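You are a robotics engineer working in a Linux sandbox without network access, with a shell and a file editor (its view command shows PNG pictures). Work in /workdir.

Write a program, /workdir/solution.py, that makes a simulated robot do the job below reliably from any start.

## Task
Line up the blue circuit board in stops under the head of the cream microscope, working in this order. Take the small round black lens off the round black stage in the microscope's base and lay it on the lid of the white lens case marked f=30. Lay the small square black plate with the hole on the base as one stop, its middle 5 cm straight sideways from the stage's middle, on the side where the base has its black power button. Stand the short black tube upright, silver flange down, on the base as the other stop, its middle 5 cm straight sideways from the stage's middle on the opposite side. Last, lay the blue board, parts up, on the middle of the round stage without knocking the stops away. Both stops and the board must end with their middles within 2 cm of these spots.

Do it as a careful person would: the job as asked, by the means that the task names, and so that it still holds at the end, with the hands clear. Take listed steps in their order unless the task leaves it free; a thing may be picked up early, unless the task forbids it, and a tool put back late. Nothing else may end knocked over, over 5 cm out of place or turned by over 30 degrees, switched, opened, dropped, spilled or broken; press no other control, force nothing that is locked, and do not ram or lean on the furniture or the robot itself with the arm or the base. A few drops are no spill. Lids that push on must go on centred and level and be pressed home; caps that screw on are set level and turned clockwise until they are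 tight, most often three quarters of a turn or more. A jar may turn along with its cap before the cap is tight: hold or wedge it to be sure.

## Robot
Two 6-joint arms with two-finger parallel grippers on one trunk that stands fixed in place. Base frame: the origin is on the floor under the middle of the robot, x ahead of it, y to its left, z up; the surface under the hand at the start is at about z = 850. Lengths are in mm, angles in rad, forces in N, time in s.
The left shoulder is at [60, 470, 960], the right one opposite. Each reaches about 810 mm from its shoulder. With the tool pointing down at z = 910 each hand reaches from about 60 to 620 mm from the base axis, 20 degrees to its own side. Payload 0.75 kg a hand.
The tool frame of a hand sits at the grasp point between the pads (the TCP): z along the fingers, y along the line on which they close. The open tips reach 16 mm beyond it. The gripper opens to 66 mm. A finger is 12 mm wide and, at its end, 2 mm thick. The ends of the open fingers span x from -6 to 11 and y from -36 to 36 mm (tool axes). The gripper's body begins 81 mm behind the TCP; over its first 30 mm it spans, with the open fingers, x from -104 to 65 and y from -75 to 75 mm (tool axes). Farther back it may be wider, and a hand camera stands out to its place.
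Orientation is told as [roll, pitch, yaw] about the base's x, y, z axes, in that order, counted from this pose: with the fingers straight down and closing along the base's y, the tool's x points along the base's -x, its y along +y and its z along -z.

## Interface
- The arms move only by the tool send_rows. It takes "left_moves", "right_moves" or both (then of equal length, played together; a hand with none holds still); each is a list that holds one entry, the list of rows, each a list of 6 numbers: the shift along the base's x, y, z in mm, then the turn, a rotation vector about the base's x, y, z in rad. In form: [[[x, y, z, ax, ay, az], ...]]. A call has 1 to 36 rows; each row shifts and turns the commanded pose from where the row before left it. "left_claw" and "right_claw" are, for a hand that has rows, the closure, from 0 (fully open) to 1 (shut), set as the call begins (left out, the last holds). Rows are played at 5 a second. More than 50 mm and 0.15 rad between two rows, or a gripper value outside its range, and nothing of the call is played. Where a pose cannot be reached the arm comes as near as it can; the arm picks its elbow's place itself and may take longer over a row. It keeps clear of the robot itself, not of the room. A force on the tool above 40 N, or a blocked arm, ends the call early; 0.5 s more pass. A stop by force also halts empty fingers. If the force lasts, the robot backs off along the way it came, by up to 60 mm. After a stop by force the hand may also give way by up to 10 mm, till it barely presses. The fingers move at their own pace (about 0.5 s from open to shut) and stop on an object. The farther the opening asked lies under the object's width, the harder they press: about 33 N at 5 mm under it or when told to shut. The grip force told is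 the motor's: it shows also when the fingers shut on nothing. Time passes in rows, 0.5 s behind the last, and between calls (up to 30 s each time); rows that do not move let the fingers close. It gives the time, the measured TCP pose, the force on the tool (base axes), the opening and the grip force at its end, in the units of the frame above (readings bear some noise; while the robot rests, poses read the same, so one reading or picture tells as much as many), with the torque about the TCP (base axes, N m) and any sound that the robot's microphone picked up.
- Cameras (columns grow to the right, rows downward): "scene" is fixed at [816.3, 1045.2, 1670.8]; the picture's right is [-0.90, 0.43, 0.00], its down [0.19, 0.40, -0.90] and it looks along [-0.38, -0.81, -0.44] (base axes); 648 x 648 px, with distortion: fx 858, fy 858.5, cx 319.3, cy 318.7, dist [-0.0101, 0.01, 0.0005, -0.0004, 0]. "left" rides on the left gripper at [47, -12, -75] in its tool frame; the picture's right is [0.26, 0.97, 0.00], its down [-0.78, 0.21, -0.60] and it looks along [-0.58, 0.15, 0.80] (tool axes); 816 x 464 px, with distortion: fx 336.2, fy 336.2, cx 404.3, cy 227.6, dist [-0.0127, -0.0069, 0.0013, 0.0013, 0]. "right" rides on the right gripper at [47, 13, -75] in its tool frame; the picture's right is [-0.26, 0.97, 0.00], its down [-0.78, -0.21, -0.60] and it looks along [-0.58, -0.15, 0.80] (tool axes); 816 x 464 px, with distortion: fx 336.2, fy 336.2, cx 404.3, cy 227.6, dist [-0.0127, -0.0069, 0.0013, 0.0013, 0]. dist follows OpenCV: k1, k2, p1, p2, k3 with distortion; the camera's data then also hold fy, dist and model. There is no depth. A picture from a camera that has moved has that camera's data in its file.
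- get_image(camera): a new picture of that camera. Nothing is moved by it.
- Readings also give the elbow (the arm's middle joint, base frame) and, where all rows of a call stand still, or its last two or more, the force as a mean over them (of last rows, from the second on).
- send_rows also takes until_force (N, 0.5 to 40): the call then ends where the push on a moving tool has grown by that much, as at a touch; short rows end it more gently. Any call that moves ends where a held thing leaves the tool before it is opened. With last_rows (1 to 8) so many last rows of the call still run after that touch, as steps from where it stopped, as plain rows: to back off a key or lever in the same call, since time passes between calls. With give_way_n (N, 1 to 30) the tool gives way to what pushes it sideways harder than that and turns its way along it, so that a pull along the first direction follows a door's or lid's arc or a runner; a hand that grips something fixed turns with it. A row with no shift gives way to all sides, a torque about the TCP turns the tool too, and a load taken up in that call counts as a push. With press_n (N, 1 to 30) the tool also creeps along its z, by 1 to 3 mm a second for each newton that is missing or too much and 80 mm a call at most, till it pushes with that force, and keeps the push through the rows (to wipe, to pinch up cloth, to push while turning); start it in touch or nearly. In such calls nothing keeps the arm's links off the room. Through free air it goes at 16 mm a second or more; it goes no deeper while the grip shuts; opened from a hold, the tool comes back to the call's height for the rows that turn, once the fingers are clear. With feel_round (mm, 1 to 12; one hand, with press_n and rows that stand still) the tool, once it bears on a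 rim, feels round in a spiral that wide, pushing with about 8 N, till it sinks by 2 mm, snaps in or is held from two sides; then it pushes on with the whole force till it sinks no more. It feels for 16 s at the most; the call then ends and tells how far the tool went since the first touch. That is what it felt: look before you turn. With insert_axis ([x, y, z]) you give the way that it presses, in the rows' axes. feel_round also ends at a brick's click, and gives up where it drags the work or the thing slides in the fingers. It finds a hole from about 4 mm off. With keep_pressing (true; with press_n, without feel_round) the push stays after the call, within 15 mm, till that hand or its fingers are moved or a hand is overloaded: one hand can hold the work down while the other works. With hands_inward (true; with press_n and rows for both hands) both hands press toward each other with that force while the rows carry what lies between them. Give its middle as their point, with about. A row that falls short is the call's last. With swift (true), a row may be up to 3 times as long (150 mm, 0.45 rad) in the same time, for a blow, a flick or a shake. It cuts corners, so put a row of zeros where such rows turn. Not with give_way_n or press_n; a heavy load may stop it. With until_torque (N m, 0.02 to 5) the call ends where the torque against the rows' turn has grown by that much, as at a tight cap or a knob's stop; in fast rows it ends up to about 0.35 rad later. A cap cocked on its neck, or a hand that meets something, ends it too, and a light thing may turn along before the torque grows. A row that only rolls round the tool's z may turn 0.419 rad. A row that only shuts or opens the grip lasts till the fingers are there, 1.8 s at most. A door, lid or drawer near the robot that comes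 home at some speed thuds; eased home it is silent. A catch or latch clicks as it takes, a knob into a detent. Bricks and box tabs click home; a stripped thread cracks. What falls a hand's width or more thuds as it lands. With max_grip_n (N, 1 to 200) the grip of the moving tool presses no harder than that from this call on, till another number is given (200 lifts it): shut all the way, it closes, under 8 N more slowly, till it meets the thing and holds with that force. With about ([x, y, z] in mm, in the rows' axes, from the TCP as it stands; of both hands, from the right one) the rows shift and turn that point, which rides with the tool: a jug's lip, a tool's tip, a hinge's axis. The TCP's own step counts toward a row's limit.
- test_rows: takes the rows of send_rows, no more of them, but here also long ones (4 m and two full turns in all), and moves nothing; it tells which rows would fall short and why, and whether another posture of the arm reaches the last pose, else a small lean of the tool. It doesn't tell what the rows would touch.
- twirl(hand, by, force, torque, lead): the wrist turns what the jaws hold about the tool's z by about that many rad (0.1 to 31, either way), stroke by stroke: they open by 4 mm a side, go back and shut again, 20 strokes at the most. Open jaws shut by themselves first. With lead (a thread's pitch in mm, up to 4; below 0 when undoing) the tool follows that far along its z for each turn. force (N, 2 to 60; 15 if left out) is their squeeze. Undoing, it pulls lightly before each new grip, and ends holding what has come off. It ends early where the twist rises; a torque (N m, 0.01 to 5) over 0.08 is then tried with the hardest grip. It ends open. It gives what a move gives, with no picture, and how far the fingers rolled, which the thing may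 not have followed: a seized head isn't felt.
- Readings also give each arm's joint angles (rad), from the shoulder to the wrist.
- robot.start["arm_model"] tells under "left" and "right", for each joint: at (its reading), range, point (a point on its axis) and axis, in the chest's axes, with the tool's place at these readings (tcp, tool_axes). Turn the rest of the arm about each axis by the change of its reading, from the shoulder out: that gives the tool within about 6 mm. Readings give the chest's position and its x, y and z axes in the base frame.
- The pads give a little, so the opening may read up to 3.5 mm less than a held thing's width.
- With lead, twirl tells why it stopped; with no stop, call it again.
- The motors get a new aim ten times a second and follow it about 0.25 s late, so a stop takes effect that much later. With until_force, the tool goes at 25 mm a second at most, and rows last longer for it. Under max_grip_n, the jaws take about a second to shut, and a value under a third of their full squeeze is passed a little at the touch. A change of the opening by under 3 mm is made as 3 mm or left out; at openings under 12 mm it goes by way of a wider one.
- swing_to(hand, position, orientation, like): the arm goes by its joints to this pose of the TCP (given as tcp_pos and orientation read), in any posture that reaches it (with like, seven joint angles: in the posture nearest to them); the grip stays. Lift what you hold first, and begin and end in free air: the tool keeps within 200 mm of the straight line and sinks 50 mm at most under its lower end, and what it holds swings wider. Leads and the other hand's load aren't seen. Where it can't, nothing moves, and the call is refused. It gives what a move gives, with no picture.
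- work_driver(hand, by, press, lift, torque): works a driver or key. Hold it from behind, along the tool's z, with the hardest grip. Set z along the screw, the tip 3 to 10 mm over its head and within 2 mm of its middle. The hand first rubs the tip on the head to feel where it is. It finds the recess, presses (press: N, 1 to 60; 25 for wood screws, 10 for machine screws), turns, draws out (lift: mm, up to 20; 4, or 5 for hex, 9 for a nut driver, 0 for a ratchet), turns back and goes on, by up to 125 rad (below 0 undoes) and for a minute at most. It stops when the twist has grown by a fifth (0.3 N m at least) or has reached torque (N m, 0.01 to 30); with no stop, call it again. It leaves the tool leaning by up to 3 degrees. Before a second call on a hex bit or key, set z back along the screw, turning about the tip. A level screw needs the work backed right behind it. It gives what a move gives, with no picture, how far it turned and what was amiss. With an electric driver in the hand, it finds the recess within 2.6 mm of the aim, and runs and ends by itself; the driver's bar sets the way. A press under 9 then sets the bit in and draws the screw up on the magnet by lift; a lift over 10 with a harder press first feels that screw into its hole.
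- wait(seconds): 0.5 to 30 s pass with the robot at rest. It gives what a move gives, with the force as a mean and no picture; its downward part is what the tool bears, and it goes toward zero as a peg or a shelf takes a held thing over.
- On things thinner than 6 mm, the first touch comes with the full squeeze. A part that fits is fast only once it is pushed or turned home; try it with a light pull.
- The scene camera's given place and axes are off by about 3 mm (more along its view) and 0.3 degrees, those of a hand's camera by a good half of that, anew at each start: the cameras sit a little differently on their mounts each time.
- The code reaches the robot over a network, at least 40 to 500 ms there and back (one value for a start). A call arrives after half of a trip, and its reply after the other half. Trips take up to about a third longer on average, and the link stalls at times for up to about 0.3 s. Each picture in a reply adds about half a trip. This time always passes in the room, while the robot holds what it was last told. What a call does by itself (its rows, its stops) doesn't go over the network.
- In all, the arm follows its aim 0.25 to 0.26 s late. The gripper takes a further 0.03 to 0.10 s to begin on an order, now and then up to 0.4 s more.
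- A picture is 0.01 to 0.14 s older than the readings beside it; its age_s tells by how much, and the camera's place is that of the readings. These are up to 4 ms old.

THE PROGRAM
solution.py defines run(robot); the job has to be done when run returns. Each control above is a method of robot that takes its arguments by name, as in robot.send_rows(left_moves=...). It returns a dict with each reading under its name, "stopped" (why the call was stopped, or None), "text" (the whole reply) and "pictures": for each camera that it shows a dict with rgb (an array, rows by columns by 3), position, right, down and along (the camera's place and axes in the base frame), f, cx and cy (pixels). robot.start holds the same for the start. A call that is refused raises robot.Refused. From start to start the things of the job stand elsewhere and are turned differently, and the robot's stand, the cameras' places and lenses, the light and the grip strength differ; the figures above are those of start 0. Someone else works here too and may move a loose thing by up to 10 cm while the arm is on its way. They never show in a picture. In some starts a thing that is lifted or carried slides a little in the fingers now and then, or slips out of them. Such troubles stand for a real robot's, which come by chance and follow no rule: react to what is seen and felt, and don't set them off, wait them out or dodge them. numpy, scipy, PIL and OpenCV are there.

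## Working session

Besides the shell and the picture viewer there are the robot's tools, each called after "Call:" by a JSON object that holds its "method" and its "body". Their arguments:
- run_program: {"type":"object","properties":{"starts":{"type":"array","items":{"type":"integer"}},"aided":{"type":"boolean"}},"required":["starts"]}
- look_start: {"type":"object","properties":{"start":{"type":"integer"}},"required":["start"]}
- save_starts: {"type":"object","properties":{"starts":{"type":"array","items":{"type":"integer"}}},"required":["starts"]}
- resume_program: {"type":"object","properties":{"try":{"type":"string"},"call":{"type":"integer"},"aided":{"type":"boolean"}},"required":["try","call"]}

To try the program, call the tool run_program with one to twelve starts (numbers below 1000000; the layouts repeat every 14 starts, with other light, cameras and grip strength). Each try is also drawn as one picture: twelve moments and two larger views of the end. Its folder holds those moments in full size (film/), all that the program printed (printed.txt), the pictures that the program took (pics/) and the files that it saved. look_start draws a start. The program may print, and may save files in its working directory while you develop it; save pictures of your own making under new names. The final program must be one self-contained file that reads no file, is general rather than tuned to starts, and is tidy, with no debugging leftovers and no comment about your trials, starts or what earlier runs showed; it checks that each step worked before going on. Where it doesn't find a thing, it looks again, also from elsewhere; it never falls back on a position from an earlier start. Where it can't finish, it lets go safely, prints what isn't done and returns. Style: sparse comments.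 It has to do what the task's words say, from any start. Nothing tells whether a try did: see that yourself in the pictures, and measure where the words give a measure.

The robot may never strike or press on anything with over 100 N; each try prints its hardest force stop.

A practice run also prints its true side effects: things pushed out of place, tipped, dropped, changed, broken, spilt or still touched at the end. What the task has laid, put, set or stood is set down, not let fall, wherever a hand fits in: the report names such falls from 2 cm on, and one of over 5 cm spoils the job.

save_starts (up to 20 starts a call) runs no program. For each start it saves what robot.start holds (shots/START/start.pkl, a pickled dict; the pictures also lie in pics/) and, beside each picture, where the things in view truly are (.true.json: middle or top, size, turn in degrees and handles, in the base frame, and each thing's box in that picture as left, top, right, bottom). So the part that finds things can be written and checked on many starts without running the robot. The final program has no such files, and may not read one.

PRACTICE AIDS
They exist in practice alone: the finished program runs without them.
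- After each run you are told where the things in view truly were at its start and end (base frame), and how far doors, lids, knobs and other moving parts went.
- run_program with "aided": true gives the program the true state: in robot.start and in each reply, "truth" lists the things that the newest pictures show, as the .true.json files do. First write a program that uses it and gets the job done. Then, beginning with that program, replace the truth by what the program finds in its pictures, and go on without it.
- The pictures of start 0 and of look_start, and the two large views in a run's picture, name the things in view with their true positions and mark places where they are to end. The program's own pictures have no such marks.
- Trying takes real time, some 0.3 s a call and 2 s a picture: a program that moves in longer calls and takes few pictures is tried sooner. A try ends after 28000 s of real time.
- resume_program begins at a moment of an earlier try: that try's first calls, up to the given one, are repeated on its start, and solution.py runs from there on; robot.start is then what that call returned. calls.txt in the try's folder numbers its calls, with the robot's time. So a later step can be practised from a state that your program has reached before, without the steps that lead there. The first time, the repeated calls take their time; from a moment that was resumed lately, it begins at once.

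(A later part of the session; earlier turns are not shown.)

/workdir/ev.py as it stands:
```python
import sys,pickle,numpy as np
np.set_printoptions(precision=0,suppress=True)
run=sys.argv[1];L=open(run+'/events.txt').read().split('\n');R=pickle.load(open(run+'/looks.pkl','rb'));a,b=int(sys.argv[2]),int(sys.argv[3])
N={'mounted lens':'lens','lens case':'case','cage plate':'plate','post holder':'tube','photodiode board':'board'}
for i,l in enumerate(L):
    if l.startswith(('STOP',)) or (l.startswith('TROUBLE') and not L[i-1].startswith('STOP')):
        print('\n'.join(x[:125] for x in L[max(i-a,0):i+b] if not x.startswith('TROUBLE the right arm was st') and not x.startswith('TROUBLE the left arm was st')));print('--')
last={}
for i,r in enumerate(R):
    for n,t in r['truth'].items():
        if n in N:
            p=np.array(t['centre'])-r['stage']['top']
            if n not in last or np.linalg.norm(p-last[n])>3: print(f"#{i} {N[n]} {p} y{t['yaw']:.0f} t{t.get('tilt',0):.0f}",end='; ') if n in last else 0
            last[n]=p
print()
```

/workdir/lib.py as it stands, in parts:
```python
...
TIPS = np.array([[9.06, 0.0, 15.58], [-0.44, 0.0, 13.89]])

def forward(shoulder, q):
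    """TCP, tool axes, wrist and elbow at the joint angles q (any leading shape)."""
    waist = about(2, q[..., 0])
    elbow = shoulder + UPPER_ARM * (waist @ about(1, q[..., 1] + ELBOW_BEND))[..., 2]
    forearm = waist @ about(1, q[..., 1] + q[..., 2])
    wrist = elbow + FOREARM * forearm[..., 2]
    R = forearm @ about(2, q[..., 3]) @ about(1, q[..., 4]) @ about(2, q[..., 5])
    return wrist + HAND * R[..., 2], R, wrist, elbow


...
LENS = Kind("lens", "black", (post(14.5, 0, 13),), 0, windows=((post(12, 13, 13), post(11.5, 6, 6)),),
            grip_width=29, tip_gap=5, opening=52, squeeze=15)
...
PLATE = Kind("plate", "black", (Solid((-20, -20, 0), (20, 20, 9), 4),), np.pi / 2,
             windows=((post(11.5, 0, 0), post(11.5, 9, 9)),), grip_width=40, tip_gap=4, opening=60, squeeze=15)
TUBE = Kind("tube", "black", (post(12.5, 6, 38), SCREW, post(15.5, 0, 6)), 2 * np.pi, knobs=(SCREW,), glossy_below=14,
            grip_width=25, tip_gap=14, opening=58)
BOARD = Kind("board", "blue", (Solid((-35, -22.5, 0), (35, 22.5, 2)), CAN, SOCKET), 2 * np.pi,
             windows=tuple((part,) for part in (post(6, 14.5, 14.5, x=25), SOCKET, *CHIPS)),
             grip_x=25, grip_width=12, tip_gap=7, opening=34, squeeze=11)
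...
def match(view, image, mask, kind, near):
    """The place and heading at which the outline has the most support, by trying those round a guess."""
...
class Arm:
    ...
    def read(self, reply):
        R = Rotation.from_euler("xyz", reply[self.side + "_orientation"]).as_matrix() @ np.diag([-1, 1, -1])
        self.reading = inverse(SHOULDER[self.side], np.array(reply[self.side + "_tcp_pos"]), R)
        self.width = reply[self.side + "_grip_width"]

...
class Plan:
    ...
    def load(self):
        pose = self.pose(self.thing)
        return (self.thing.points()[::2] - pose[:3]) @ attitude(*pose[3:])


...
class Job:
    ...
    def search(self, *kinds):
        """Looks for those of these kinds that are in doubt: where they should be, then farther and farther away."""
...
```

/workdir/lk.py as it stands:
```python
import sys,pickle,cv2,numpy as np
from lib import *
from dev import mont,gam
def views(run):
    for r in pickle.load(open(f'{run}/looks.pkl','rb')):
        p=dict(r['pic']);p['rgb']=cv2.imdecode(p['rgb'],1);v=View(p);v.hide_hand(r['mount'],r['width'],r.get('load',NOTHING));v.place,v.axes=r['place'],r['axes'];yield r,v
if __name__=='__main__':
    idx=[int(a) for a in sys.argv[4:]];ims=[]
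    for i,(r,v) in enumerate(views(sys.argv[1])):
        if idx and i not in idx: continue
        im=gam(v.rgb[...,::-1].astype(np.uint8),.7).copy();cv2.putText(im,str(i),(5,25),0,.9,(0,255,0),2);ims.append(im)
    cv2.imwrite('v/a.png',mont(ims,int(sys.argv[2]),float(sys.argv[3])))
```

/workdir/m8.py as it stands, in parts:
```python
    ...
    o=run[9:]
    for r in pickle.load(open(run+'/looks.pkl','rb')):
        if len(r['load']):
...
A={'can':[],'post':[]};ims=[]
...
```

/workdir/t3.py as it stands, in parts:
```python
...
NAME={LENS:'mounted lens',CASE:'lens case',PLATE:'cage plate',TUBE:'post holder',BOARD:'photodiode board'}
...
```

Call:
{"method": "run_program", "body": {"starts": [100,101,102,103,104,105,106,107], "aided": true}}

```text
start 100: the program ran to its end; ended at 392 s after 126 calls; force stops 0; side effects: none; picture: runs/013_start100/film.png
truly, at the start (base frame, mm): mounted lens middle [500.0, -550.0, 918.0], turned 180.0 degrees; lens case middle [423.0, -307.0, 861.0], turned 154.0 degrees; cage plate middle [427.0, -408.0, 854.0], turned 35.0 degrees; microscope stage top [500.0, -550.0, 912.0], turned -90.0 degrees; post holder middle [301.0, -747.0, 869.0], turned 148.0 degrees; photodiode board middle [278.0, -822.0, 858.0], turned 180.0 degrees; microscope zoom knob middle [550.0, -503.0, 1110.0], turned to 0.0 degrees (shut 0.0, open 120.0); microscope head middle [526.0, -550.0, 1120.0], slid to 23.8 (shut 0.0, open 24.0); stereo microscope power button middle [397.0, -480.0, 878.0], slid to -0.0 (shut 0.0, open 2.0); plastic wrapping film middle [397.0, -132.0, 853.0], its own corners [[509.0, 0.0, 858.0], [270.0, -25.0, 850.0], [307.0, -264.0, 856.0], [495.0, -244.0, 850.0]], 92% lying open; parts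 box middle [575.0, -340.0, 864.0], turned -92.0 degrees
truly, at the end (base frame, mm): mounted lens middle [422.0, -308.0, 878.0], turned 179.0 degrees; lens case middle [423.0, -307.0, 861.0], turned 154.0 degrees; cage plate middle [500.0, -498.0, 916.0], turned 0.0 degrees; microscope stage top [500.0, -550.0, 912.0], turned -90.0 degrees; post holder middle [496.0, -600.0, 931.0], turned 179.0 degrees; photodiode board middle [499.0, -550.0, 920.0], turned -179.0 degrees; microscope head middle [526.0, -550.0, 1120.0], slid to 23.8 (shut 0.0, open 24.0); stereo microscope power button middle [397.0, -480.0, 878.0], slid to -0.0 (shut 0.0, open 2.0); microscope zoom knob middle [550.0, -503.0, 1110.0], turned to 0.0 degrees (shut 0.0, open 120.0); stereo microscope middle [530.0, -550.0, 1016.0], turned -90.0 degrees; microscope focus knob middle [630.0, -588.0, 1000.0], turned to 297.3 degrees (shut 0.0, open 300.0)
truly, parts that move: microscope zoom knob turns from 0 (shut) to 120 (open) degrees: 0 at the start, 0 to 0 on the way, 0 at the end; microscope head slides from 0 (shut) to 24 (open) mm: 23.8 at the start, 23.8 to 23.8 on the way, 23.8 at the end; stereo microscope power button slides from 0 (shut) to 2 (open) mm: -0 at the start, -0 to -0 on the way, -0 at the end; microscope focus knob turns from 0 (shut) to 300 (open) degrees: 297.3 at the start, 297.3 to 297.3 on the way, 297.3 at the end
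The lens is on its case and the board lies between the stops.
calls 126 looks 36 t 392 cpu 39 miss 0 bad 0

start 101: the program ran to its end; ended at 247 s after 107 calls; force stops 0; side effects: none; picture: runs/013_start101/film.png
truly, at the start (base frame, mm): mounted lens middle [550.0, -100.0, 918.0], turned -180.0 degrees; lens case middle [499.0, 66.0, 861.0], turned 71.0 degrees; cage plate middle [349.0, 95.0, 854.0], turned 147.0 degrees; microscope stage top [550.0, -100.0, 912.0], turned -90.0 degrees; post holder middle [361.0, -83.0, 869.0], turned -58.0 degrees; photodiode board middle [379.0, -359.0, 858.0], turned -180.0 degrees; microscope head middle [576.0, -100.0, 1120.0], slid to 23.8 (shut 0.0, open 24.0); stereo microscope power button middle [447.0, -30.0, 878.0], slid to -0.0 (shut 0.0, open 2.0); microscope zoom knob middle [600.0, -52.0, 1110.0], turned to 0.0 degrees (shut 0.0, open 120.0); stereo microscope middle [580.0, -100.0, 1016.0], turned -90.0 degrees; plastic wrapping film middle [447.0, 318.0, 853.0], its own corners [[559.0, 450.0, 858.0], [320.0, 425.0, 850.0], [357.0, 186.0, 856.0], [546.0, 206.0, 850.0]], 92% lying open; microscope focus knob middle [680.0, -137.0, 1000.0], turned to 297.3 degrees (shut 0.0, open 300.0); fibre holder middle [590.0, -360.0, 858.0], turned 180.0 degrees; parts box middle [625.0, 110.0, 864.0], turned -92.0 degrees
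truly, at the end (base frame, mm): mounted lens middle [496.0, 66.0, 878.0], turned -180.0 degrees; lens case middle [499.0, 66.0, 861.0], turned 71.0 degrees; cage plate middle [548.0, -49.0, 916.0], turned 90.0 degrees; microscope stage top [550.0, -100.0, 912.0], turned -90.0 degrees; post holder middle [555.0, -154.0, 931.0], turned -28.0 degrees; photodiode board middle [551.0, -100.0, 920.0], turned -179.0 degrees; plastic wrapping film middle [447.0, 318.0, 853.0], its own corners [[559.0, 450.0, 858.0], [320.0, 425.0, 850.0], [357.0, 186.0, 856.0], [546.0, 206.0, 850.0]], 92% lying open; fusion splicer power button middle [563.0, -640.0, 958.0], slid to -0.0 (shut 0.0, open 2.0)
truly, parts that move: microscope head slides from 0 (shut) to 24 (open) mm: 23.8 at the start, 23.8 to 23.8 on the way, 23.8 at the end; stereo microscope power button slides from 0 (shut) to 2 (open) mm: -0 at the start, -0 to -0 on the way, -0 at the end; microscope zoom knob turns from 0 (shut) to 120 (open) degrees: 0 at the start, 0 to 0 on the way, 0 at the end; microscope focus knob turns from 0 (shut) to 300 (open) degrees: 297.3 at the start, 297.2 to 297.3 on the way, 297.2 at the end; fusion splicer power button slides from 0 (shut) to 2 (open) mm: -0 at the start, -0 to -0 on the way, -0 at the end; splicer wind cover turns from 0 (shut) to 100 (open) degrees: -0 at the start, -0 to -0 on the way, -0 at the end
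The lens is on its case and the board lies between the stops.
calls 107 looks 28 t 246 cpu 21 miss 0 bad 0

start 102: the program ran to its end; ended at 281 s after 112 calls; force stops 0; side effects: none; picture: runs/013_start102/film.png
truly, at the start (base frame, mm): mounted lens middle [550.0, 100.0, 918.0], turned 180.0 degrees; lens case middle [481.0, 334.0, 861.0], turned -133.0 degrees; cage plate middle [359.0, 90.0, 854.0], turned -142.0 degrees; microscope stage top [550.0, 100.0, 912.0], turned -90.0 degrees; post holder middle [283.0, 122.0, 869.0], turned 159.0 degrees; photodiode board middle [450.0, -46.0, 858.0], turned 180.0 degrees; stereo microscope power button middle [447.0, 170.0, 878.0], slid to -0.0 (shut 0.0, open 2.0); microscope zoom knob middle [600.0, 147.0, 1110.0], turned to 0.0 degrees (shut 0.0, open 120.0); microscope head middle [576.0, 100.0, 1120.0], slid to 23.8 (shut 0.0, open 24.0); plastic wrapping film middle [447.0, 518.0, 853.0], its own corners [[559.0, 650.0, 858.0], [321.0, 625.0, 850.0], [357.0, 386.0, 856.0], [546.0, 406.0, 850.0]], 92% lying open; stereo microscope middle [580.0, 100.0, 1016.0], turned -90.0 degrees; parts box middle [625.0, 310.0, 864.0], turned -92.0 degrees; fibre holder middle [590.0, -160.0, 858.0], turned 180.0 degrees; microscope focus knob middle [680.0, 62.0, 1000.0], turned to 297.3 degrees (shut 0.0, open 300.0); cleaning swab middle [699.0, 340.0, 856.0], turned -91.0 degrees; cleaning swab middle [721.0, 340.0, 856.0], turned -88.0 degrees
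truly, at the end (base frame, mm): mounted lens middle [480.0, 335.0, 878.0], turned -178.0 degrees; lens case middle [480.0, 333.0, 861.0], turned -133.0 degrees; cage plate middle [551.0, 151.0, 916.0], turned -180.0 degrees; microscope stage top [550.0, 100.0, 912.0], turned -90.0 degrees; post holder middle [546.0, 49.0, 931.0], turned -179.0 degrees; photodiode board middle [550.0, 101.0, 920.0], turned 178.0 degrees; plastic wrapping film middle [447.0, 518.0, 853.0], its own corners [[559.0, 651.0, 857.0], [320.0, 625.0, 850.0], [354.0, 385.0, 855.0], [549.0, 406.0, 850.0]], 93% lying open; fusion splicer power button middle [563.0, -440.0, 958.0], slid to -0.0 (shut 0.0, open 2.0); splicer wind cover middle [603.0, -570.0, 986.0], turned to -0.0 degrees (shut 0.0, open 100.0); fusion splicer splice button middle [563.0, -655.0, 958.0], slid to -0.0 (shut 0.0, open 2.0); fusion splicer heat button middle [563.0, -700.0, 958.0], slid to -0.0 (shut 0.0, open 2.0)
truly, parts that move: stereo microscope power button slides from 0 (shut) to 2 (open) mm: -0 at the start, -0 to -0 on the way, -0 at the end; microscope zoom knob turns from 0 (shut) to 120 (open) degrees: 0 at the start, 0 to 0 on the way, 0 at the end; microscope head slides from 0 (shut) to 24 (open) mm: 23.8 at the start, 23.8 to 23.8 on the way, 23.8 at the end; microscope focus knob turns from 0 (shut) to 300 (open) degrees: 297.3 at the start, 297.2 to 297.3 on the way, 297.2 at the end; fusion splicer power button slides from 0 (shut) to 2 (open) mm: -0 at the start, -0 to -0 on the way, -0 at the end; splicer wind cover turns from 0 (shut) to 100 (open) degrees: -0 at the start, -0 to -0 on the way, -0 at the end; fusion splicer splice button slides from 0 (shut) to 2 (open) mm: -0 at the start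, -0 to -0 on the way, -0 at the end; fusion splicer heat button slides from 0 (shut) to 2 (open) mm: -0 at the start, -0 to -0 on the way, -0 at the end
The lens is on its case and the board lies between the stops.
calls 112 looks 32 t 281 cpu 32 miss 0 bad 0

start 103: the program ran to its end; ended at 244 s after 105 calls; force stops 0; side effects: none; picture: runs/013_start103/film.png
truly, at the start (base frame, mm): mounted lens middle [600.0, -250.0, 918.0], turned -180.0 degrees; lens case middle [431.0, -37.0, 861.0], turned -30.0 degrees; cage plate middle [442.0, -169.0, 854.0], turned -86.0 degrees; microscope stage top [600.0, -250.0, 912.0], turned -90.0 degrees; post holder middle [398.0, -302.0, 869.0], turned 86.0 degrees; photodiode board middle [467.0, -549.0, 858.0], turned -180.0 degrees; microscope head middle [626.0, -250.0, 1120.0], slid to 23.8 (shut 0.0, open 24.0); stereo microscope power button middle [497.0, -180.0, 878.0], slid to -0.0 (shut 0.0, open 2.0); microscope zoom knob middle [650.0, -202.0, 1110.0], turned to 0.0 degrees (shut 0.0, open 120.0); stereo microscope middle [630.0, -250.0, 1016.0], turned -90.0 degrees; fibre holder middle [640.0, -510.0, 858.0], turned 180.0 degrees; microscope focus knob middle [730.0, -287.0, 1000.0], turned to 297.3 degrees (shut 0.0, open 300.0); plastic wrapping film middle [497.0, 168.0, 853.0], its own corners [[609.0, 300.0, 858.0], [370.0, 275.0, 850.0], [407.0, 36.0, 856.0], [596.0, 56.0, 850.0]], 92% lying open; fibre holder middle [640.0, -620.0, 858.0], turned 180.0 degrees
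truly, at the end (base frame, mm): mounted lens middle [431.0, -38.0, 878.0], turned 180.0 degrees; lens case middle [431.0, -37.0, 861.0], turned -30.0 degrees; cage plate middle [598.0, -198.0, 916.0], turned -90.0 degrees; microscope stage top [600.0, -250.0, 912.0], turned -90.0 degrees; post holder middle [604.0, -301.0, 931.0], turned 1.0 degrees; photodiode board middle [598.0, -247.0, 920.0], turned -176.0 degrees; microscope head middle [626.0, -250.0, 1120.0], slid to 23.8 (shut 0.0, open 24.0)
truly, parts that move: microscope head slides from 0 (shut) to 24 (open) mm: 23.8 at the start, 23.8 to 23.8 on the way, 23.8 at the end; stereo microscope power button slides from 0 (shut) to 2 (open) mm: -0 at the start, -0 to -0 on the way, -0 at the end; microscope zoom knob turns from 0 (shut) to 120 (open) degrees: 0 at the start, 0 to 0 on the way, 0 at the end; microscope focus knob turns from 0 (shut) to 300 (open) degrees: 297.3 at the start, 297.3 to 297.3 on the way, 297.3 at the end; splicer wind cover turns from 0 (shut) to 100 (open) degrees: -0 at the start, -0 to -0 on the way, -0 at the end
The lens is on its case and the board lies between the stops.
calls 105 looks 26 t 244 cpu 21 miss 0 bad 0

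start 104: the program ran to its end; ended at 231 s after 103 calls; force stops 0; side effects: none; picture: runs/013_start104/film.png
truly, at the start (base frame, mm): mounted lens middle [700.0, -550.0, 918.0], turned -180.0 degrees; lens case middle [531.0, -434.0, 861.0], turned -107.0 degrees; cage plate middle [453.0, -372.0, 854.0], turned 110.0 degrees; microscope stage top [700.0, -550.0, 912.0], turned -90.0 degrees; post holder middle [462.0, -524.0, 869.0], turned 113.0 degrees; photodiode board middle [463.0, -718.0, 858.0], turned -180.0 degrees; stereo microscope power button middle [597.0, -480.0, 878.0], slid to -0.0 (shut 0.0, open 2.0)
truly, at the end (base frame, mm): mounted lens middle [530.0, -433.0, 878.0], turned -179.0 degrees; lens case middle [531.0, -434.0, 861.0], turned -107.0 degrees; cage plate middle [699.0, -498.0, 916.0], turned 165.0 degrees; microscope stage top [700.0, -550.0, 912.0], turned -90.0 degrees; post holder middle [703.0, -599.0, 931.0], turned 38.0 degrees; photodiode board middle [699.0, -551.0, 920.0], turned -179.0 degrees
truly, parts that move: stereo microscope power button slides from 0 (shut) to 2 (open) mm: -0 at the start, -0 to -0 on the way, -0 at the end; microscope head slides from 0 (shut) to 24 (open) mm: 23.8 at the start, 23.8 to 23.8 on the way, 23.8 at the end; microscope zoom knob turns from 0 (shut) to 120 (open) degrees: 0 at the start, 0 to 0 on the way, 0 at the end; microscope focus knob turns from 0 (shut) to 300 (open) degrees: 297.3 at the start, 297.2 to 297.3 on the way, 297.2 at the end; hand power meter power button slides from 0 (shut) to 2 (open) mm: -0 at the start, -0 to -0 on the way, -0 at the end
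The lens is on its case and the board lies between the stops.
calls 103 looks 28 t 230 cpu 21 miss 0 bad 0

start 105: the program ran to its end; ended at 360 s after 135 calls; force stops 0; side effects: none; picture: runs/013_start105/film.png
truly, at the start (base frame, mm): mounted lens middle [550.0, 0.0, 918.0], turned 180.0 degrees; lens case middle [298.0, 231.0, 861.0], turned -90.0 degrees; cage plate middle [319.0, 14.0, 854.0], turned -173.0 degrees; microscope stage top [550.0, 0.0, 912.0], turned -90.0 degrees; post holder middle [304.0, -74.0, 869.0], turned 65.0 degrees; photodiode board middle [496.0, -172.0, 858.0], turned 180.0 degrees; stereo microscope power button middle [447.0, 70.0, 878.0], slid to -0.0 (shut 0.0, open 2.0); microscope head middle [576.0, 0.0, 1120.0], slid to 23.8 (shut 0.0, open 24.0); microscope zoom knob middle [600.0, 47.0, 1110.0], turned to 0.0 degrees (shut 0.0, open 120.0); stereo microscope middle [580.0, 0.0, 1016.0], turned -90.0 degrees; fibre holder middle [590.0, -260.0, 858.0], turned 180.0 degrees; microscope focus knob middle [680.0, -38.0, 1000.0], turned to 297.3 degrees (shut 0.0, open 300.0); plastic wrapping film middle [447.0, 418.0, 853.0], its own corners [[559.0, 550.0, 858.0], [321.0, 525.0, 850.0], [357.0, 286.0, 856.0], [546.0, 306.0, 850.0]], 92% lying open; fibre holder middle [590.0, -370.0, 858.0], turned 180.0 degrees; parts box middle [625.0, 210.0, 864.0], turned -92.0 degrees
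truly, at the end (base frame, mm): mounted lens middle [297.0, 232.0, 878.0], turned 179.0 degrees; lens case middle [298.0, 231.0, 861.0], turned -90.0 degrees; cage plate middle [553.0, 50.0, 916.0], turned 180.0 degrees; microscope stage top [550.0, 0.0, 912.0], turned -90.0 degrees; post holder middle [553.0, -51.0, 931.0], turned 22.0 degrees; photodiode board middle [549.0, 0.0, 920.0], turned -180.0 degrees; plastic wrapping film middle [447.0, 418.0, 853.0], its own corners [[559.0, 550.0, 858.0], [321.0, 525.0, 850.0], [357.0, 286.0, 856.0], [546.0, 306.0, 850.0]], 92% lying open; fusion splicer power button middle [563.0, -540.0, 958.0], slid to -0.0 (shut 0.0, open 2.0)
truly, parts that move: stereo microscope power button slides from 0 (shut) to 2 (open) mm: -0 at the start, -0 to -0 on the way, -0 at the end; microscope head slides from 0 (shut) to 24 (open) mm: 23.8 at the start, 23.8 to 23.8 on the way, 23.8 at the end; microscope zoom knob turns from 0 (shut) to 120 (open) degrees: 0 at the start, 0 to 0 on the way, 0 at the end; microscope focus knob turns from 0 (shut) to 300 (open) degrees: 297.3 at the start, 297.2 to 297.3 on the way, 297.2 at the end; fusion splicer power button slides from 0 (shut) to 2 (open) mm: -0 at the start, -0 to -0 on the way, -0 at the end; splicer wind cover turns from 0 (shut) to 100 (open) degrees: -0 at the start, -0 to -0 on the way, -0 at the end
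The lens is on its case and the board lies between the stops.
calls 135 looks 35 t 359 cpu 26 miss 0 bad 1

start 106: the program ran to its end; ended at 336 s after 138 calls; force stops 0; side effects: none; picture: runs/013_start106/film.png
truly, at the start (base frame, mm): mounted lens middle [600.0, -450.0, 918.0], turned -180.0 degrees; lens case middle [338.0, -219.0, 861.0], turned 160.0 degrees; cage plate middle [371.0, -470.0, 854.0], turned -82.0 degrees; microscope stage top [600.0, -450.0, 912.0], turned -90.0 degrees; post holder middle [402.0, -536.0, 869.0], turned -134.0 degrees; photodiode board middle [456.0, -705.0, 858.0], turned -180.0 degrees; stereo microscope power button middle [497.0, -380.0, 878.0], slid to -0.0 (shut 0.0, open 2.0); microscope head middle [626.0, -450.0, 1120.0], slid to 23.8 (shut 0.0, open 24.0); microscope zoom knob middle [650.0, -402.0, 1110.0], turned to 0.0 degrees (shut 0.0, open 120.0); stereo microscope middle [630.0, -450.0, 1016.0], turned -90.0 degrees; parts box middle [675.0, -240.0, 864.0], turned -92.0 degrees; plastic wrapping film middle [497.0, -32.0, 853.0], its own corners [[609.0, 100.0, 858.0], [370.0, 75.0, 850.0], [407.0, -164.0, 856.0], [596.0, -144.0, 850.0]], 92% lying open
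truly, at the end (base frame, mm): mounted lens middle [336.0, -218.0, 878.0], turned -178.0 degrees; lens case middle [338.0, -219.0, 861.0], turned 160.0 degrees; cage plate middle [601.0, -399.0, 916.0], turned -90.0 degrees; microscope stage top [600.0, -450.0, 912.0], turned -90.0 degrees; post holder middle [597.0, -504.0, 931.0], turned -135.0 degrees; photodiode board middle [599.0, -451.0, 920.0], turned -179.0 degrees; stereo microscope power button middle [497.0, -380.0, 878.0], slid to -0.0 (shut 0.0, open 2.0); microscope head middle [626.0, -450.0, 1120.0], slid to 23.8 (shut 0.0, open 24.0); microscope zoom knob middle [650.0, -402.0, 1110.0], turned to 0.0 degrees (shut 0.0, open 120.0)
truly, parts that move: stereo microscope power button slides from 0 (shut) to 2 (open) mm: -0 at the start, -0 to -0 on the way, -0 at the end; microscope head slides from 0 (shut) to 24 (open) mm: 23.8 at the start, 23.8 to 23.8 on the way, 23.8 at the end; microscope zoom knob turns from 0 (shut) to 120 (open) degrees: 0 at the start, 0 to 0 on the way, 0 at the end; fusion splicer power button slides from 0 (shut) to 2 (open) mm: -0 at the start, -0 to -0 on the way, -0 at the end; microscope focus knob turns from 0 (shut) to 300 (open) degrees: 297.3 at the start, 297.3 to 297.3 on the way, 297.3 at the end; splicer wind cover turns from 0 (shut) to 100 (open) degrees: -0 at the start, -0 to -0 on the way, -0 at the end
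Trying again: the right arm was stopped: stopped in row 20 (right hand): the held thing left the tool; the commanded pose is now the measured one
Trying again: the right arm was stopped: stopped in row 9 (right hand): the held thing left the tool; the commanded pose is now the measured one
The lens is on its case and the board lies between the stops.
calls 138 looks 35 t 336 cpu 29 miss 0 bad 8

start 107: the program ran to its end; ended at 375 s after 132 calls; force stops 0; side effects: scope board was dropped, not set down; photodiode board was let fall 6 cm into its place; picture: runs/013_start107/film.png
truly, at the start (base frame, mm): mounted lens middle [550.0, 0.0, 918.0], turned 180.0 degrees; lens case middle [433.0, 187.0, 861.0], turned 56.0 degrees; cage plate middle [328.0, 71.0, 854.0], turned -78.0 degrees; microscope stage top [550.0, 0.0, 912.0], turned -90.0 degrees; post holder middle [368.0, -171.0, 869.0], turned 24.0 degrees; photodiode board middle [469.0, -169.0, 858.0], turned 180.0 degrees; stereo microscope power button middle [447.0, 70.0, 878.0], slid to -0.0 (shut 0.0, open 2.0); microscope head middle [576.0, 0.0, 1120.0], slid to 23.8 (shut 0.0, open 24.0); microscope zoom knob middle [600.0, 47.0, 1110.0], turned to 0.0 degrees (shut 0.0, open 120.0); stereo microscope middle [580.0, 0.0, 1016.0], turned -90.0 degrees; plastic wrapping film middle [447.0, 418.0, 853.0], its own corners [[559.0, 550.0, 858.0], [321.0, 525.0, 850.0], [357.0, 286.0, 856.0], [546.0, 306.0, 850.0]], 92% lying open; parts box middle [625.0, 210.0, 864.0], turned -92.0 degrees; microscope focus knob middle [680.0, -38.0, 1000.0], turned to 297.3 degrees (shut 0.0, open 300.0)
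truly, at the end (base frame, mm): mounted lens middle [432.0, 187.0, 878.0], turned 180.0 degrees; lens case middle [433.0, 187.0, 861.0], turned 56.0 degrees; cage plate middle [550.0, 51.0, 916.0], turned -91.0 degrees; microscope stage top [550.0, 0.0, 912.0], turned -90.0 degrees; post holder middle [554.0, -51.0, 931.0], turned 15.0 degrees; photodiode board middle [434.0, -219.0, 855.0], turned -168.0 degrees; plastic wrapping film middle [447.0, 418.0, 853.0], its own corners [[559.0, 550.0, 858.0], [321.0, 525.0, 850.0], [357.0, 286.0, 856.0], [546.0, 306.0, 850.0]], 92% lying open; fusion splicer power button middle [563.0, -540.0, 958.0], slid to -0.0 (shut 0.0, open 2.0)
truly, parts that move: stereo microscope power button slides from 0 (shut) to 2 (open) mm: -0 at the start, -0 to -0 on the way, -0 at the end; microscope head slides from 0 (shut) to 24 (open) mm: 23.8 at the start, 23.8 to 23.8 on the way, 23.8 at the end; microscope zoom knob turns from 0 (shut) to 120 (open) degrees: 0 at the start, 0 to 0 on the way, 0 at the end; microscope focus knob turns from 0 (shut) to 300 (open) degrees: 297.3 at the start, 297.2 to 297.3 on the way, 297.2 at the end; fusion splicer power button slides from 0 (shut) to 2 (open) mm: -0 at the start, -0 to -0 on the way, -0 at the end; splicer wind cover turns from 0 (shut) to 100 (open) degrees: -0 at the start, -0 to -0 on the way, -0 at the end; fusion splicer splice button slides from 0 (shut) to 2 (open) mm: -0 at the start, -0 to -0 on the way, -0 at the end; fusion splicer heat button slides from 0 (shut) to 2 (open) mm: -0 at the start, -0 to -0 on the way, -0 at the end
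Trying again: the right arm was stopped: stopped in row 17 (right hand): the held thing left the tool; the commanded pose is now the measured one
Did not find all that is needed to move the board.
Not done: the board is not in its place.
calls 132 looks 40 t 375 cpu 40 miss 0 bad 0
```

```bash
cd /workdir && export OMP_NUM_THREADS=1 OPENBLAS_NUM_THREADS=1; python3 ev.py runs/013_start107 9 4; echo ======; python3 ev.py runs/013_start106 4 4; grep '!!' runs/013_start106/events.txt | cut -c1-220; tail -32 runs/013_start107/calls.txt | head -12 | cut -c1-200
```

```text
PLAN board right m9.2 tilt 43 az 15>15 [ -80.5 -168.3  -62. ] > [0. 0. 0.]
  go 82 t220 pace 30 miss [1.6 0.2 0.3] [-0.   0.2 -0.3 -0.4  0.2  0.7] F [11. 12. -4.] bend 1.85 w 66.0
 look 22 call 83 r cam [-148. -190.  100.] grid  w 66.0 | oard1.2 | unsure  btn1.2
  grip 84 34 -> 33.9 0.1
  go 85 t226 pace 10 miss [-0.7  0.6  0.5] [ 0.  -0.1  0.1 -0.1 -0.3  0.3] F [-6. -4.  5.] bend 1.83 w 33.9
 look 23 call 86 r cam [-130. -185.   56.] grid  w 33.9 | oard1.0 | unsure  btn1.2
  go 87 t229 pace 4 miss [-0.2 -0.  -1.7] [-0.1  0.2 -0.1  0.6 -0.2 -0.8] F [-0.  0.  6.] bend 1.83 w 33.9
  go 88 t231 pace 4 miss [-0.4  0.5  0.9] [ 0.1 -0.1  0.1 -0.5 -0.1  0.5] F [2. 2. 5.] bend 1.83 w 33.9
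  grip 89 0 -> 11.1 8.9
STOP 90 stopped in row 17 (right hand): the held thing left the tool; the commanded pose is now the measured one 
  grip 91 0 -> 0.9 0.0
  grip 92 34 -> 33.9 0.0
--
#8 lens [-160.  256.   28.] y179 t1; #9 lens [-118.  190.  -25.] y180 t1; #10 lens [-118.  187.  -34.] y180 t0; #11 plate [-174.   91.  -58.] y-79 t0; #14 plate [-72.  52.  27.] y-90 t0; #15 plate [-9. 52. 15.] y-91 t0; #16 plate [ 0. 51.  4.] y-91 t0; #19 tube [-65. -50.  40.] y15 t0; #20 tube [ -4. -51.  30.] y15 t0; #21 tube [  4. -51.  19.] y15 t0; #24 board [-116. -219.  -57.] y-168 t171; 
======
  go 43 t114 pace 4 miss [-0.3  0.2 -0. ] [ 0.1 -0.   0.2 -0.2 -0.   0.3] F [2. 1. 6.] bend 1.96 w 59.5
  go 44 t116 pace 4 miss [-0.3 -0.3  0.3] [ 0.  -0.1  0.1 -0.1  0.   0.1] F [2. 2. 6.] bend 1.96 w 59.5
  grip 45 0 -> 39.1 16.3
  go 46 t122 pace 10 miss [-0.6 -0.2 -1. ] [ 0.   0.2  0.   0.   0.1 -0.1] F [-1. -2. -9.] bend 1.87 w 39.1
STOP 47 stopped in row 20 (right hand): the held thing left the tool; the commanded pose is now the measured one 
  grip 48 0 -> 0.0 11.4
  grip 49 60 -> 59.8 0.1
--
 look 16 call 58 r cam [-189.   47.   52.] grid  w 59.8 | late!! [-169.   28.  -62.] e[60.2 47.6  0. ] y15 | unsure  btn1.1
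  go 59 t153 pace 4 miss [ 0.  -0.2  0.3] [-0.1 -0.  -0.1  0.1  0.1  0. ] F [3. 3. 6.] bend 1.80 w 59.8
  go 60 t155 pace 4 miss [-0.2 -0.3 -0.7] [-0.1  0.1 -0.1  0.2  0.1  0.1] F [2. 1. 5.] bend 1.80 w 59.8
  grip 61 0 -> 39.1 12.4
STOP 62 stopped in row 9 (right hand): the held thing left the tool; the commanded pose is now the measured one 
  grip 63 0 -> 0.3 0.1
  grip 64 60 -> 59.5 0.1
--
#9 lens [-335.  263.   29.] y-179 t0; #10 lens [-264.  232.  -21.] y-178 t0; #11 lens [-264.  232.  -34.] y-178 t0; #20 plate [-69.  52.  25.] y-90 t180; #21 plate [-6. 53. 15.] y-90 t180; #27 plate [ 1. 51.  4.] y-90 t180; #27 tube [ -3. -54.  19.] y-135 t0; #30 board [-71.  -2.  29.] y-179 t0; #31 board [-7.  0. 18.] y-180 t3; #32 board [-1. -1.  8.] y-179 t0; 
 look 14 call 53 r cam [-174. -105.  223.] grid  w 66.0 | late!! [-169.   27.  -62.] e[60.5 47.2  0. ] y15 | unsure  btn1.1
 look 15 call 55 r cam [-195.   65.   95.] grid  w 66.0 | late!! [-169.   28.  -62.] e[60.3 47.8  0. ] y15 | unsure  btn1.1
 look 16 call 58 r cam [-189.   47.   52.] grid  w 59.8 | late!! [-169.   28.  -62.] e[60.2 47.6  0. ] y15 | unsure  btn1.1
 look 17 call 68 r cam [-227.  -12.  234.] grid  w 65.6 | late!! [-169.   28.  -62.] e[60.2 48.2  0. ] y17 | unsure  btn1.1
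 look 18 call 70 r cam [-198.   67.   93.] grid  w 65.6 | late!! [-169.   29.  -62.] e[59.9 49.   0. ] y17 | unsure  btn1.1
 look 19 call 73 r cam [-190.   49.   51.] grid  w 59.5 | late!! [-169.   29.  -62.] e[60. 49.  0.] y17 | unsure  btn1.1
 look 22 call 90 r cam [-70.  42. 146.] grid stage w 66.0 | late!! [ 1. 51.  0.] e[  7.5  -1.7 -11. ] y0 | unsure  btn1.1
 look 26 call 106 r cam [ -4. -63. 127.] grid  w 24.5 | late!! [ 1. 51.  0.] e[  7.2  -1.6 -11. ] y0 | unsure  btn1.1
101 269.6 s send_rows
102 270.4 s send_rows
103 270.6 s get_image
104 279.8 s send_rows
105 284.3 s send_rows
106 284.5 s get_image
107 290.2 s send_rows
108 290.4 s get_image
109 295.4 s send_rows
110 295.6 s get_image
111 303.5 s send_rows
112 306.8 s send_rows
```

View /workdir/runs/013_start107/film.png

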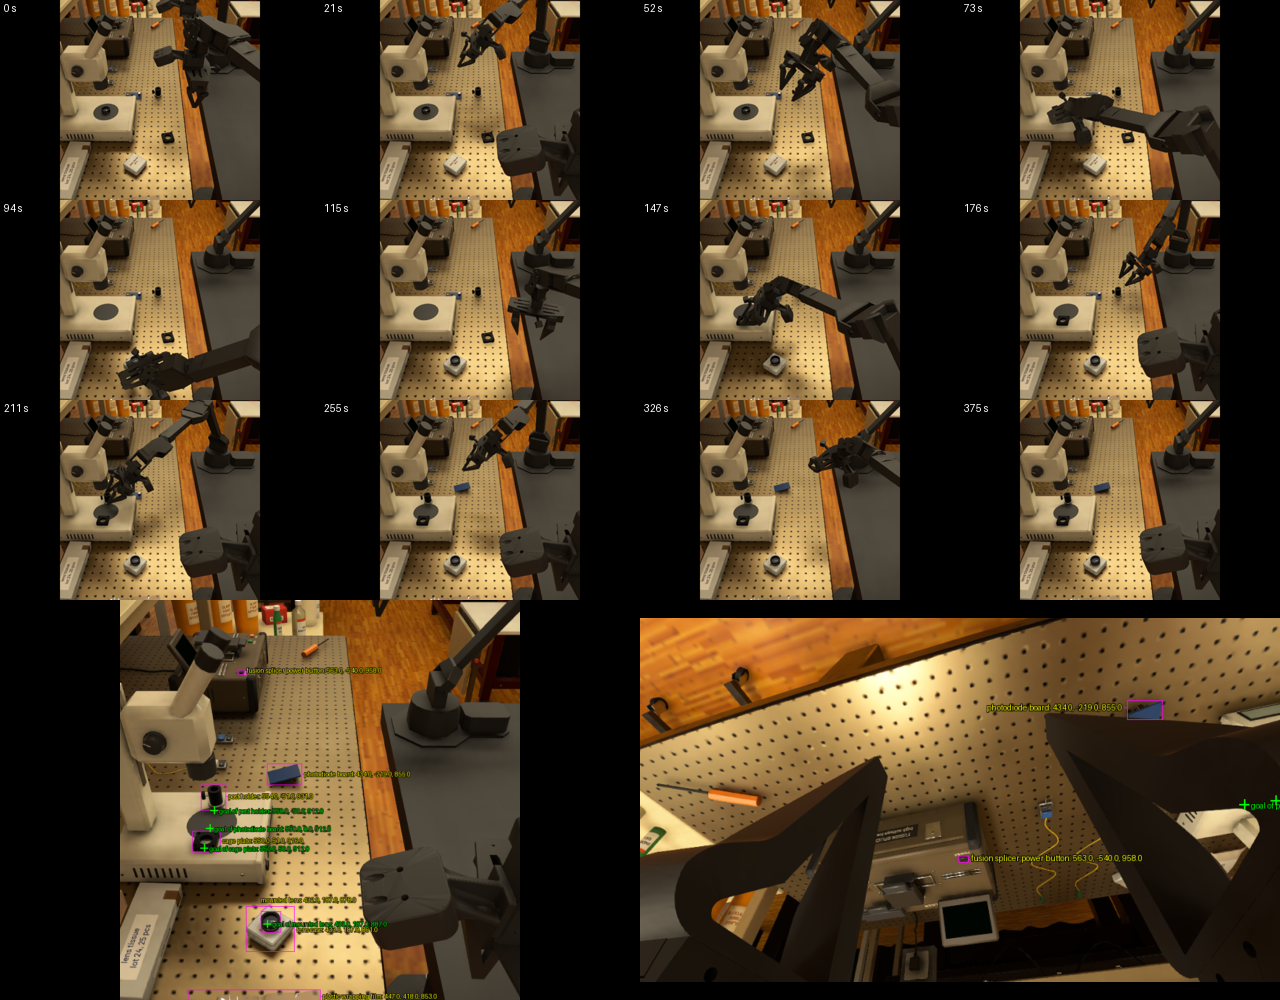

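```bash
cd /workdir && export OMP_NUM_THREADS=1 OPENBLAS_NUM_THREADS=1; cat m8.py; cat > m9.py <<'EOF'
"""per hold: drop of the thing in the grip at each look, and slip-outs"""
import sys,glob,pickle,re
from lib import *
from t3 import truth,NAME
K={'lens':LENS,'plate':PLATE,'tube':TUBE,'board':BOARD}
for run in [r for a in sys.argv[1].split(',') for r in sorted(glob.glob('runs/'+a))]:
    L=open(run+'/events.txt').read().split('\n');R=pickle.load(open(run+'/looks.pkl','rb'));o='';k=None;held=False
    for l in L:
        if l.startswith('PLAN'):k=K[l.split()[1]]
        elif m:=re.match(r'  grip (\d+) (\S+) -> (\S+)',l):
            if float(m[2])==0 and float(m[3])>5 and not held:held=True;o+=f' | {k.name[0]}';n=0
            elif float(m[2])>0:held=False
        elif l.startswith('  go') and held:n+=1
        elif l.startswith('STOP') and held:o+=f' OUT(go{n} '+re.search(r'row \d+',l)[0]+')' if 'left the' in l else ' stop';held='left the' not in l
        elif l.startswith(' look') and held:
            r=R[int(l.split()[1])]
            if NAME[k] in r['truth']:
                t=r['truth'][NAME[k]];p,A,_,_=forward(r['shoulder'],r['joints']);tip=(p+TIPS@A.T)[:,2].min()
                o+=' %.0f'%(tip-k.tip_gap-(t['centre'][2]-r['stage']['top'][2]-{LENS:6.5,PLATE:4.5,TUBE:19,BOARD:8}[k]))+(f"t{t['tilt']:.0f}" if 2<t.get('tilt',0)<170 else '')
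    print(run[6:].replace('start',''),o)
EOF
python3 m9.py '009*,010*,011*,012*,013*'
```

```text
from lk import *
from t3 import truth,NAME
import glob
np.set_printoptions(precision=1,suppress=True)
for run in sorted(glob.glob(sys.argv[1])):
    o=run[9:]
    for r in pickle.load(open(run+'/looks.pkl','rb')):
        if len(r['load']):
            p,R,_,_=forward(r['shoulder'],r['joints']);az=np.arctan2(R[0,1],-R[1,1]);T=truth(r['truth'],np.array(r['stage']['top']))
            for k,t in T.items():
                if k.grip_width and len(r['load'])==len(t.points()[::2]) and norm(t.place-p)<45:
                    L=p+r['load']@R.T;c=np.array(r['truth'][NAME[k]]['centre'])-r['stage']['top'];g=t.world([k.grip_x,0,0]);d=(g-p-R@PAD)@about(2,az);d[2]=c[2]-k.height/2-(k is BOARD)-L[:,2].min()
                    if abs(d[2])>1.8 or abs(d[0])>2.5:o+=f" {k.name[0]}{d}t{r['truth'][NAME[k]]['tilt']:.0f} w{r['width']}"
    print(o)
# triangulate the can's and the post's tops
A={'can':[],'post':[]};ims=[]
for run in sorted(glob.glob(sys.argv[1])):
    for r,v in views(run):
        T=truth(r['truth'],np.array(r['stage']['top']))
        if BOARD in T and not len(r['load']) and r['width']>60 and norm(T[BOARD].place-v.place)<260 and len(ims)<40:
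            m=v.clear_of([u.points for u in UPPER_WORKS]);t=T[BOARD];im=v.unlike['blue'];t=refine(v,im,m,t)
            if v.shows(outline(v,t)[1],m).mean()>.95 and t.place[2]<-1:
                ims.append((v,t))
print(len(ims));out=[]
for z in (2,6,8,10,13,15,17):
    P=lattice(np.arange(-40,40,.2),np.arange(-25,25,.2),[z]).reshape(400,250,3)
    out.append(np.median([sample(v.rgb,v.project(t.world(P))) for v,t in ims],0)[...,::-1].astype(np.uint8).copy());cv2.putText(out[-1],str(z),(5,25),0,.8,(0,255,0),2)
cv2.imwrite('v/a.png',gam(mont(out,7,1),.7))
09_0  | l 0 0 | p 0 1 | t -1 -1 | b -0 -0
09_1  | l -1 -1 | p -0 -1 | t -1 -1 | b -1 1t5
09_10  | l -0 3 | p -0 -1 | t -1 -1 | t -0 -1 | b -1 -1
09_7  | l -2 -1 | p 0 0 | t -0 -1 | b 0 -1
10_11  | l 2 2 | p -0 -1 | t -0 -0 | b -1 -2
10_12  | l 1 -0 | p -1 -1 | t -0 -1 | b -1 -2
10_13  | l -0 1 | p -0 0 | t -0 -1 | b -1 -1
10_2  | l -0 -0 | p -1 0 | t -0 -1 | b -1 -1
10_3  | l -1 -2 | p 2 2 | p 1 2 | t 2 2 | b OUT(go0 row 29) | b 1t5 1t5
10_4  | l -0 -1 | p -0 -2 | t -1 -1 | b -1 -1
10_6  | l 2 2 | p -0 -0 | t -0 0 | b OUT(go1 row 17)
10_8  | l -2 -2 | p -0 0 | t 1 1 | b 0 -0
10_9  | l -1 -2 | p 4 5 | t 0 -1 | b OUT(go0 row 18) | b -0 -1
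11_3  | l -1 -0 | p 0 1 | p 3 3 | t 2 2 | b 0 1
11_6  | l -1 -0 | p 5t3 6t4 | t 22t56 6t110 | b -0t3 -0t3
11_9  | l -1 -1 | p OUT(go0 row 10) | p 0 -0 | t | t -2 -1 | b -1 -0
12_17  | b 0 -0 | b -1 -1 | b -0 -1 | b -1 -1 | b 0 -0 | b -0 1t3 | b -1 0 | b -1 -1 | b -1 -0 | b -1 -1 | b -1 -1 | b -1 -1 | b OUT(go0 row 9) | b OUT(go0 row 9) | b -1 -0 | b -1 -1 | b OUT(go0 row 9)
12_23  | b -1 -1 | b -1 -1 | b -1 -1 | b -1 -0 | b -0 -0 | b -1 -1 | b -1 -1 | b -1 -0 | b -1 -1 | b -1 -1 | b -1 -1 | b -1 0 | b -1 -1 | b -0 -1 | b 1 0 | b -1 -0 | b -1 -0
12_3  | b -1 -1 | b 2t4 3t6 | b -1 -1 | b -1 -1 | b OUT(go0 row 13) | b -1 -1 | b -0 -1 | b -1 -1 | b -1 -1 | b 0 -0 | b OUT(go1 row 11) | b -1 -1 | b -1 -1 | b -0 -0 | b -1 -0 | b 1 0 | b 0 0 | b -1 -1
12_9  | b -1 0 | b OUT(go0 row 10) | b OUT(go0 row 7) | b 0 0 | b -1 0 | b -1 -0 | b -1 -1 | b -0 -0 | b 0t4 1t5 | b 1t3 1t3 | b 1t4 0t4 | b OUT(go0 row 13) | b 0 -0 | b -0 -0 | b OUT(go0 row 9) | b -1 -0 | b -1 -1
13_100  | l -0 -0 | p -0 -1 | t -1 -1 | b -0 -1
13_101  | l 1 1 | p -0 0 | t 0 1 | b -1 -1
13_102  | l -1 -1 | p -1 -2 | t -1 -1 | b -0 -0
13_103  | l 1 1 | p 0 -1 | t 1 0 | b -1 -0
13_104  | l -0 -1 | p 0 0 | t -1 -1 | b -1 -0
13_105  | l 1 1 | p 1 1 | t -1 -1 | b -0 -0
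13_106  | l -1 -2 | p OUT(go1 row 20) | p OUT(go0 row 9) | p 0 1 | t | b -1 0t3
13_107  | l -0 0 | p -1 -0 | t -1 -1 | b OUT(go0 row 17)
```

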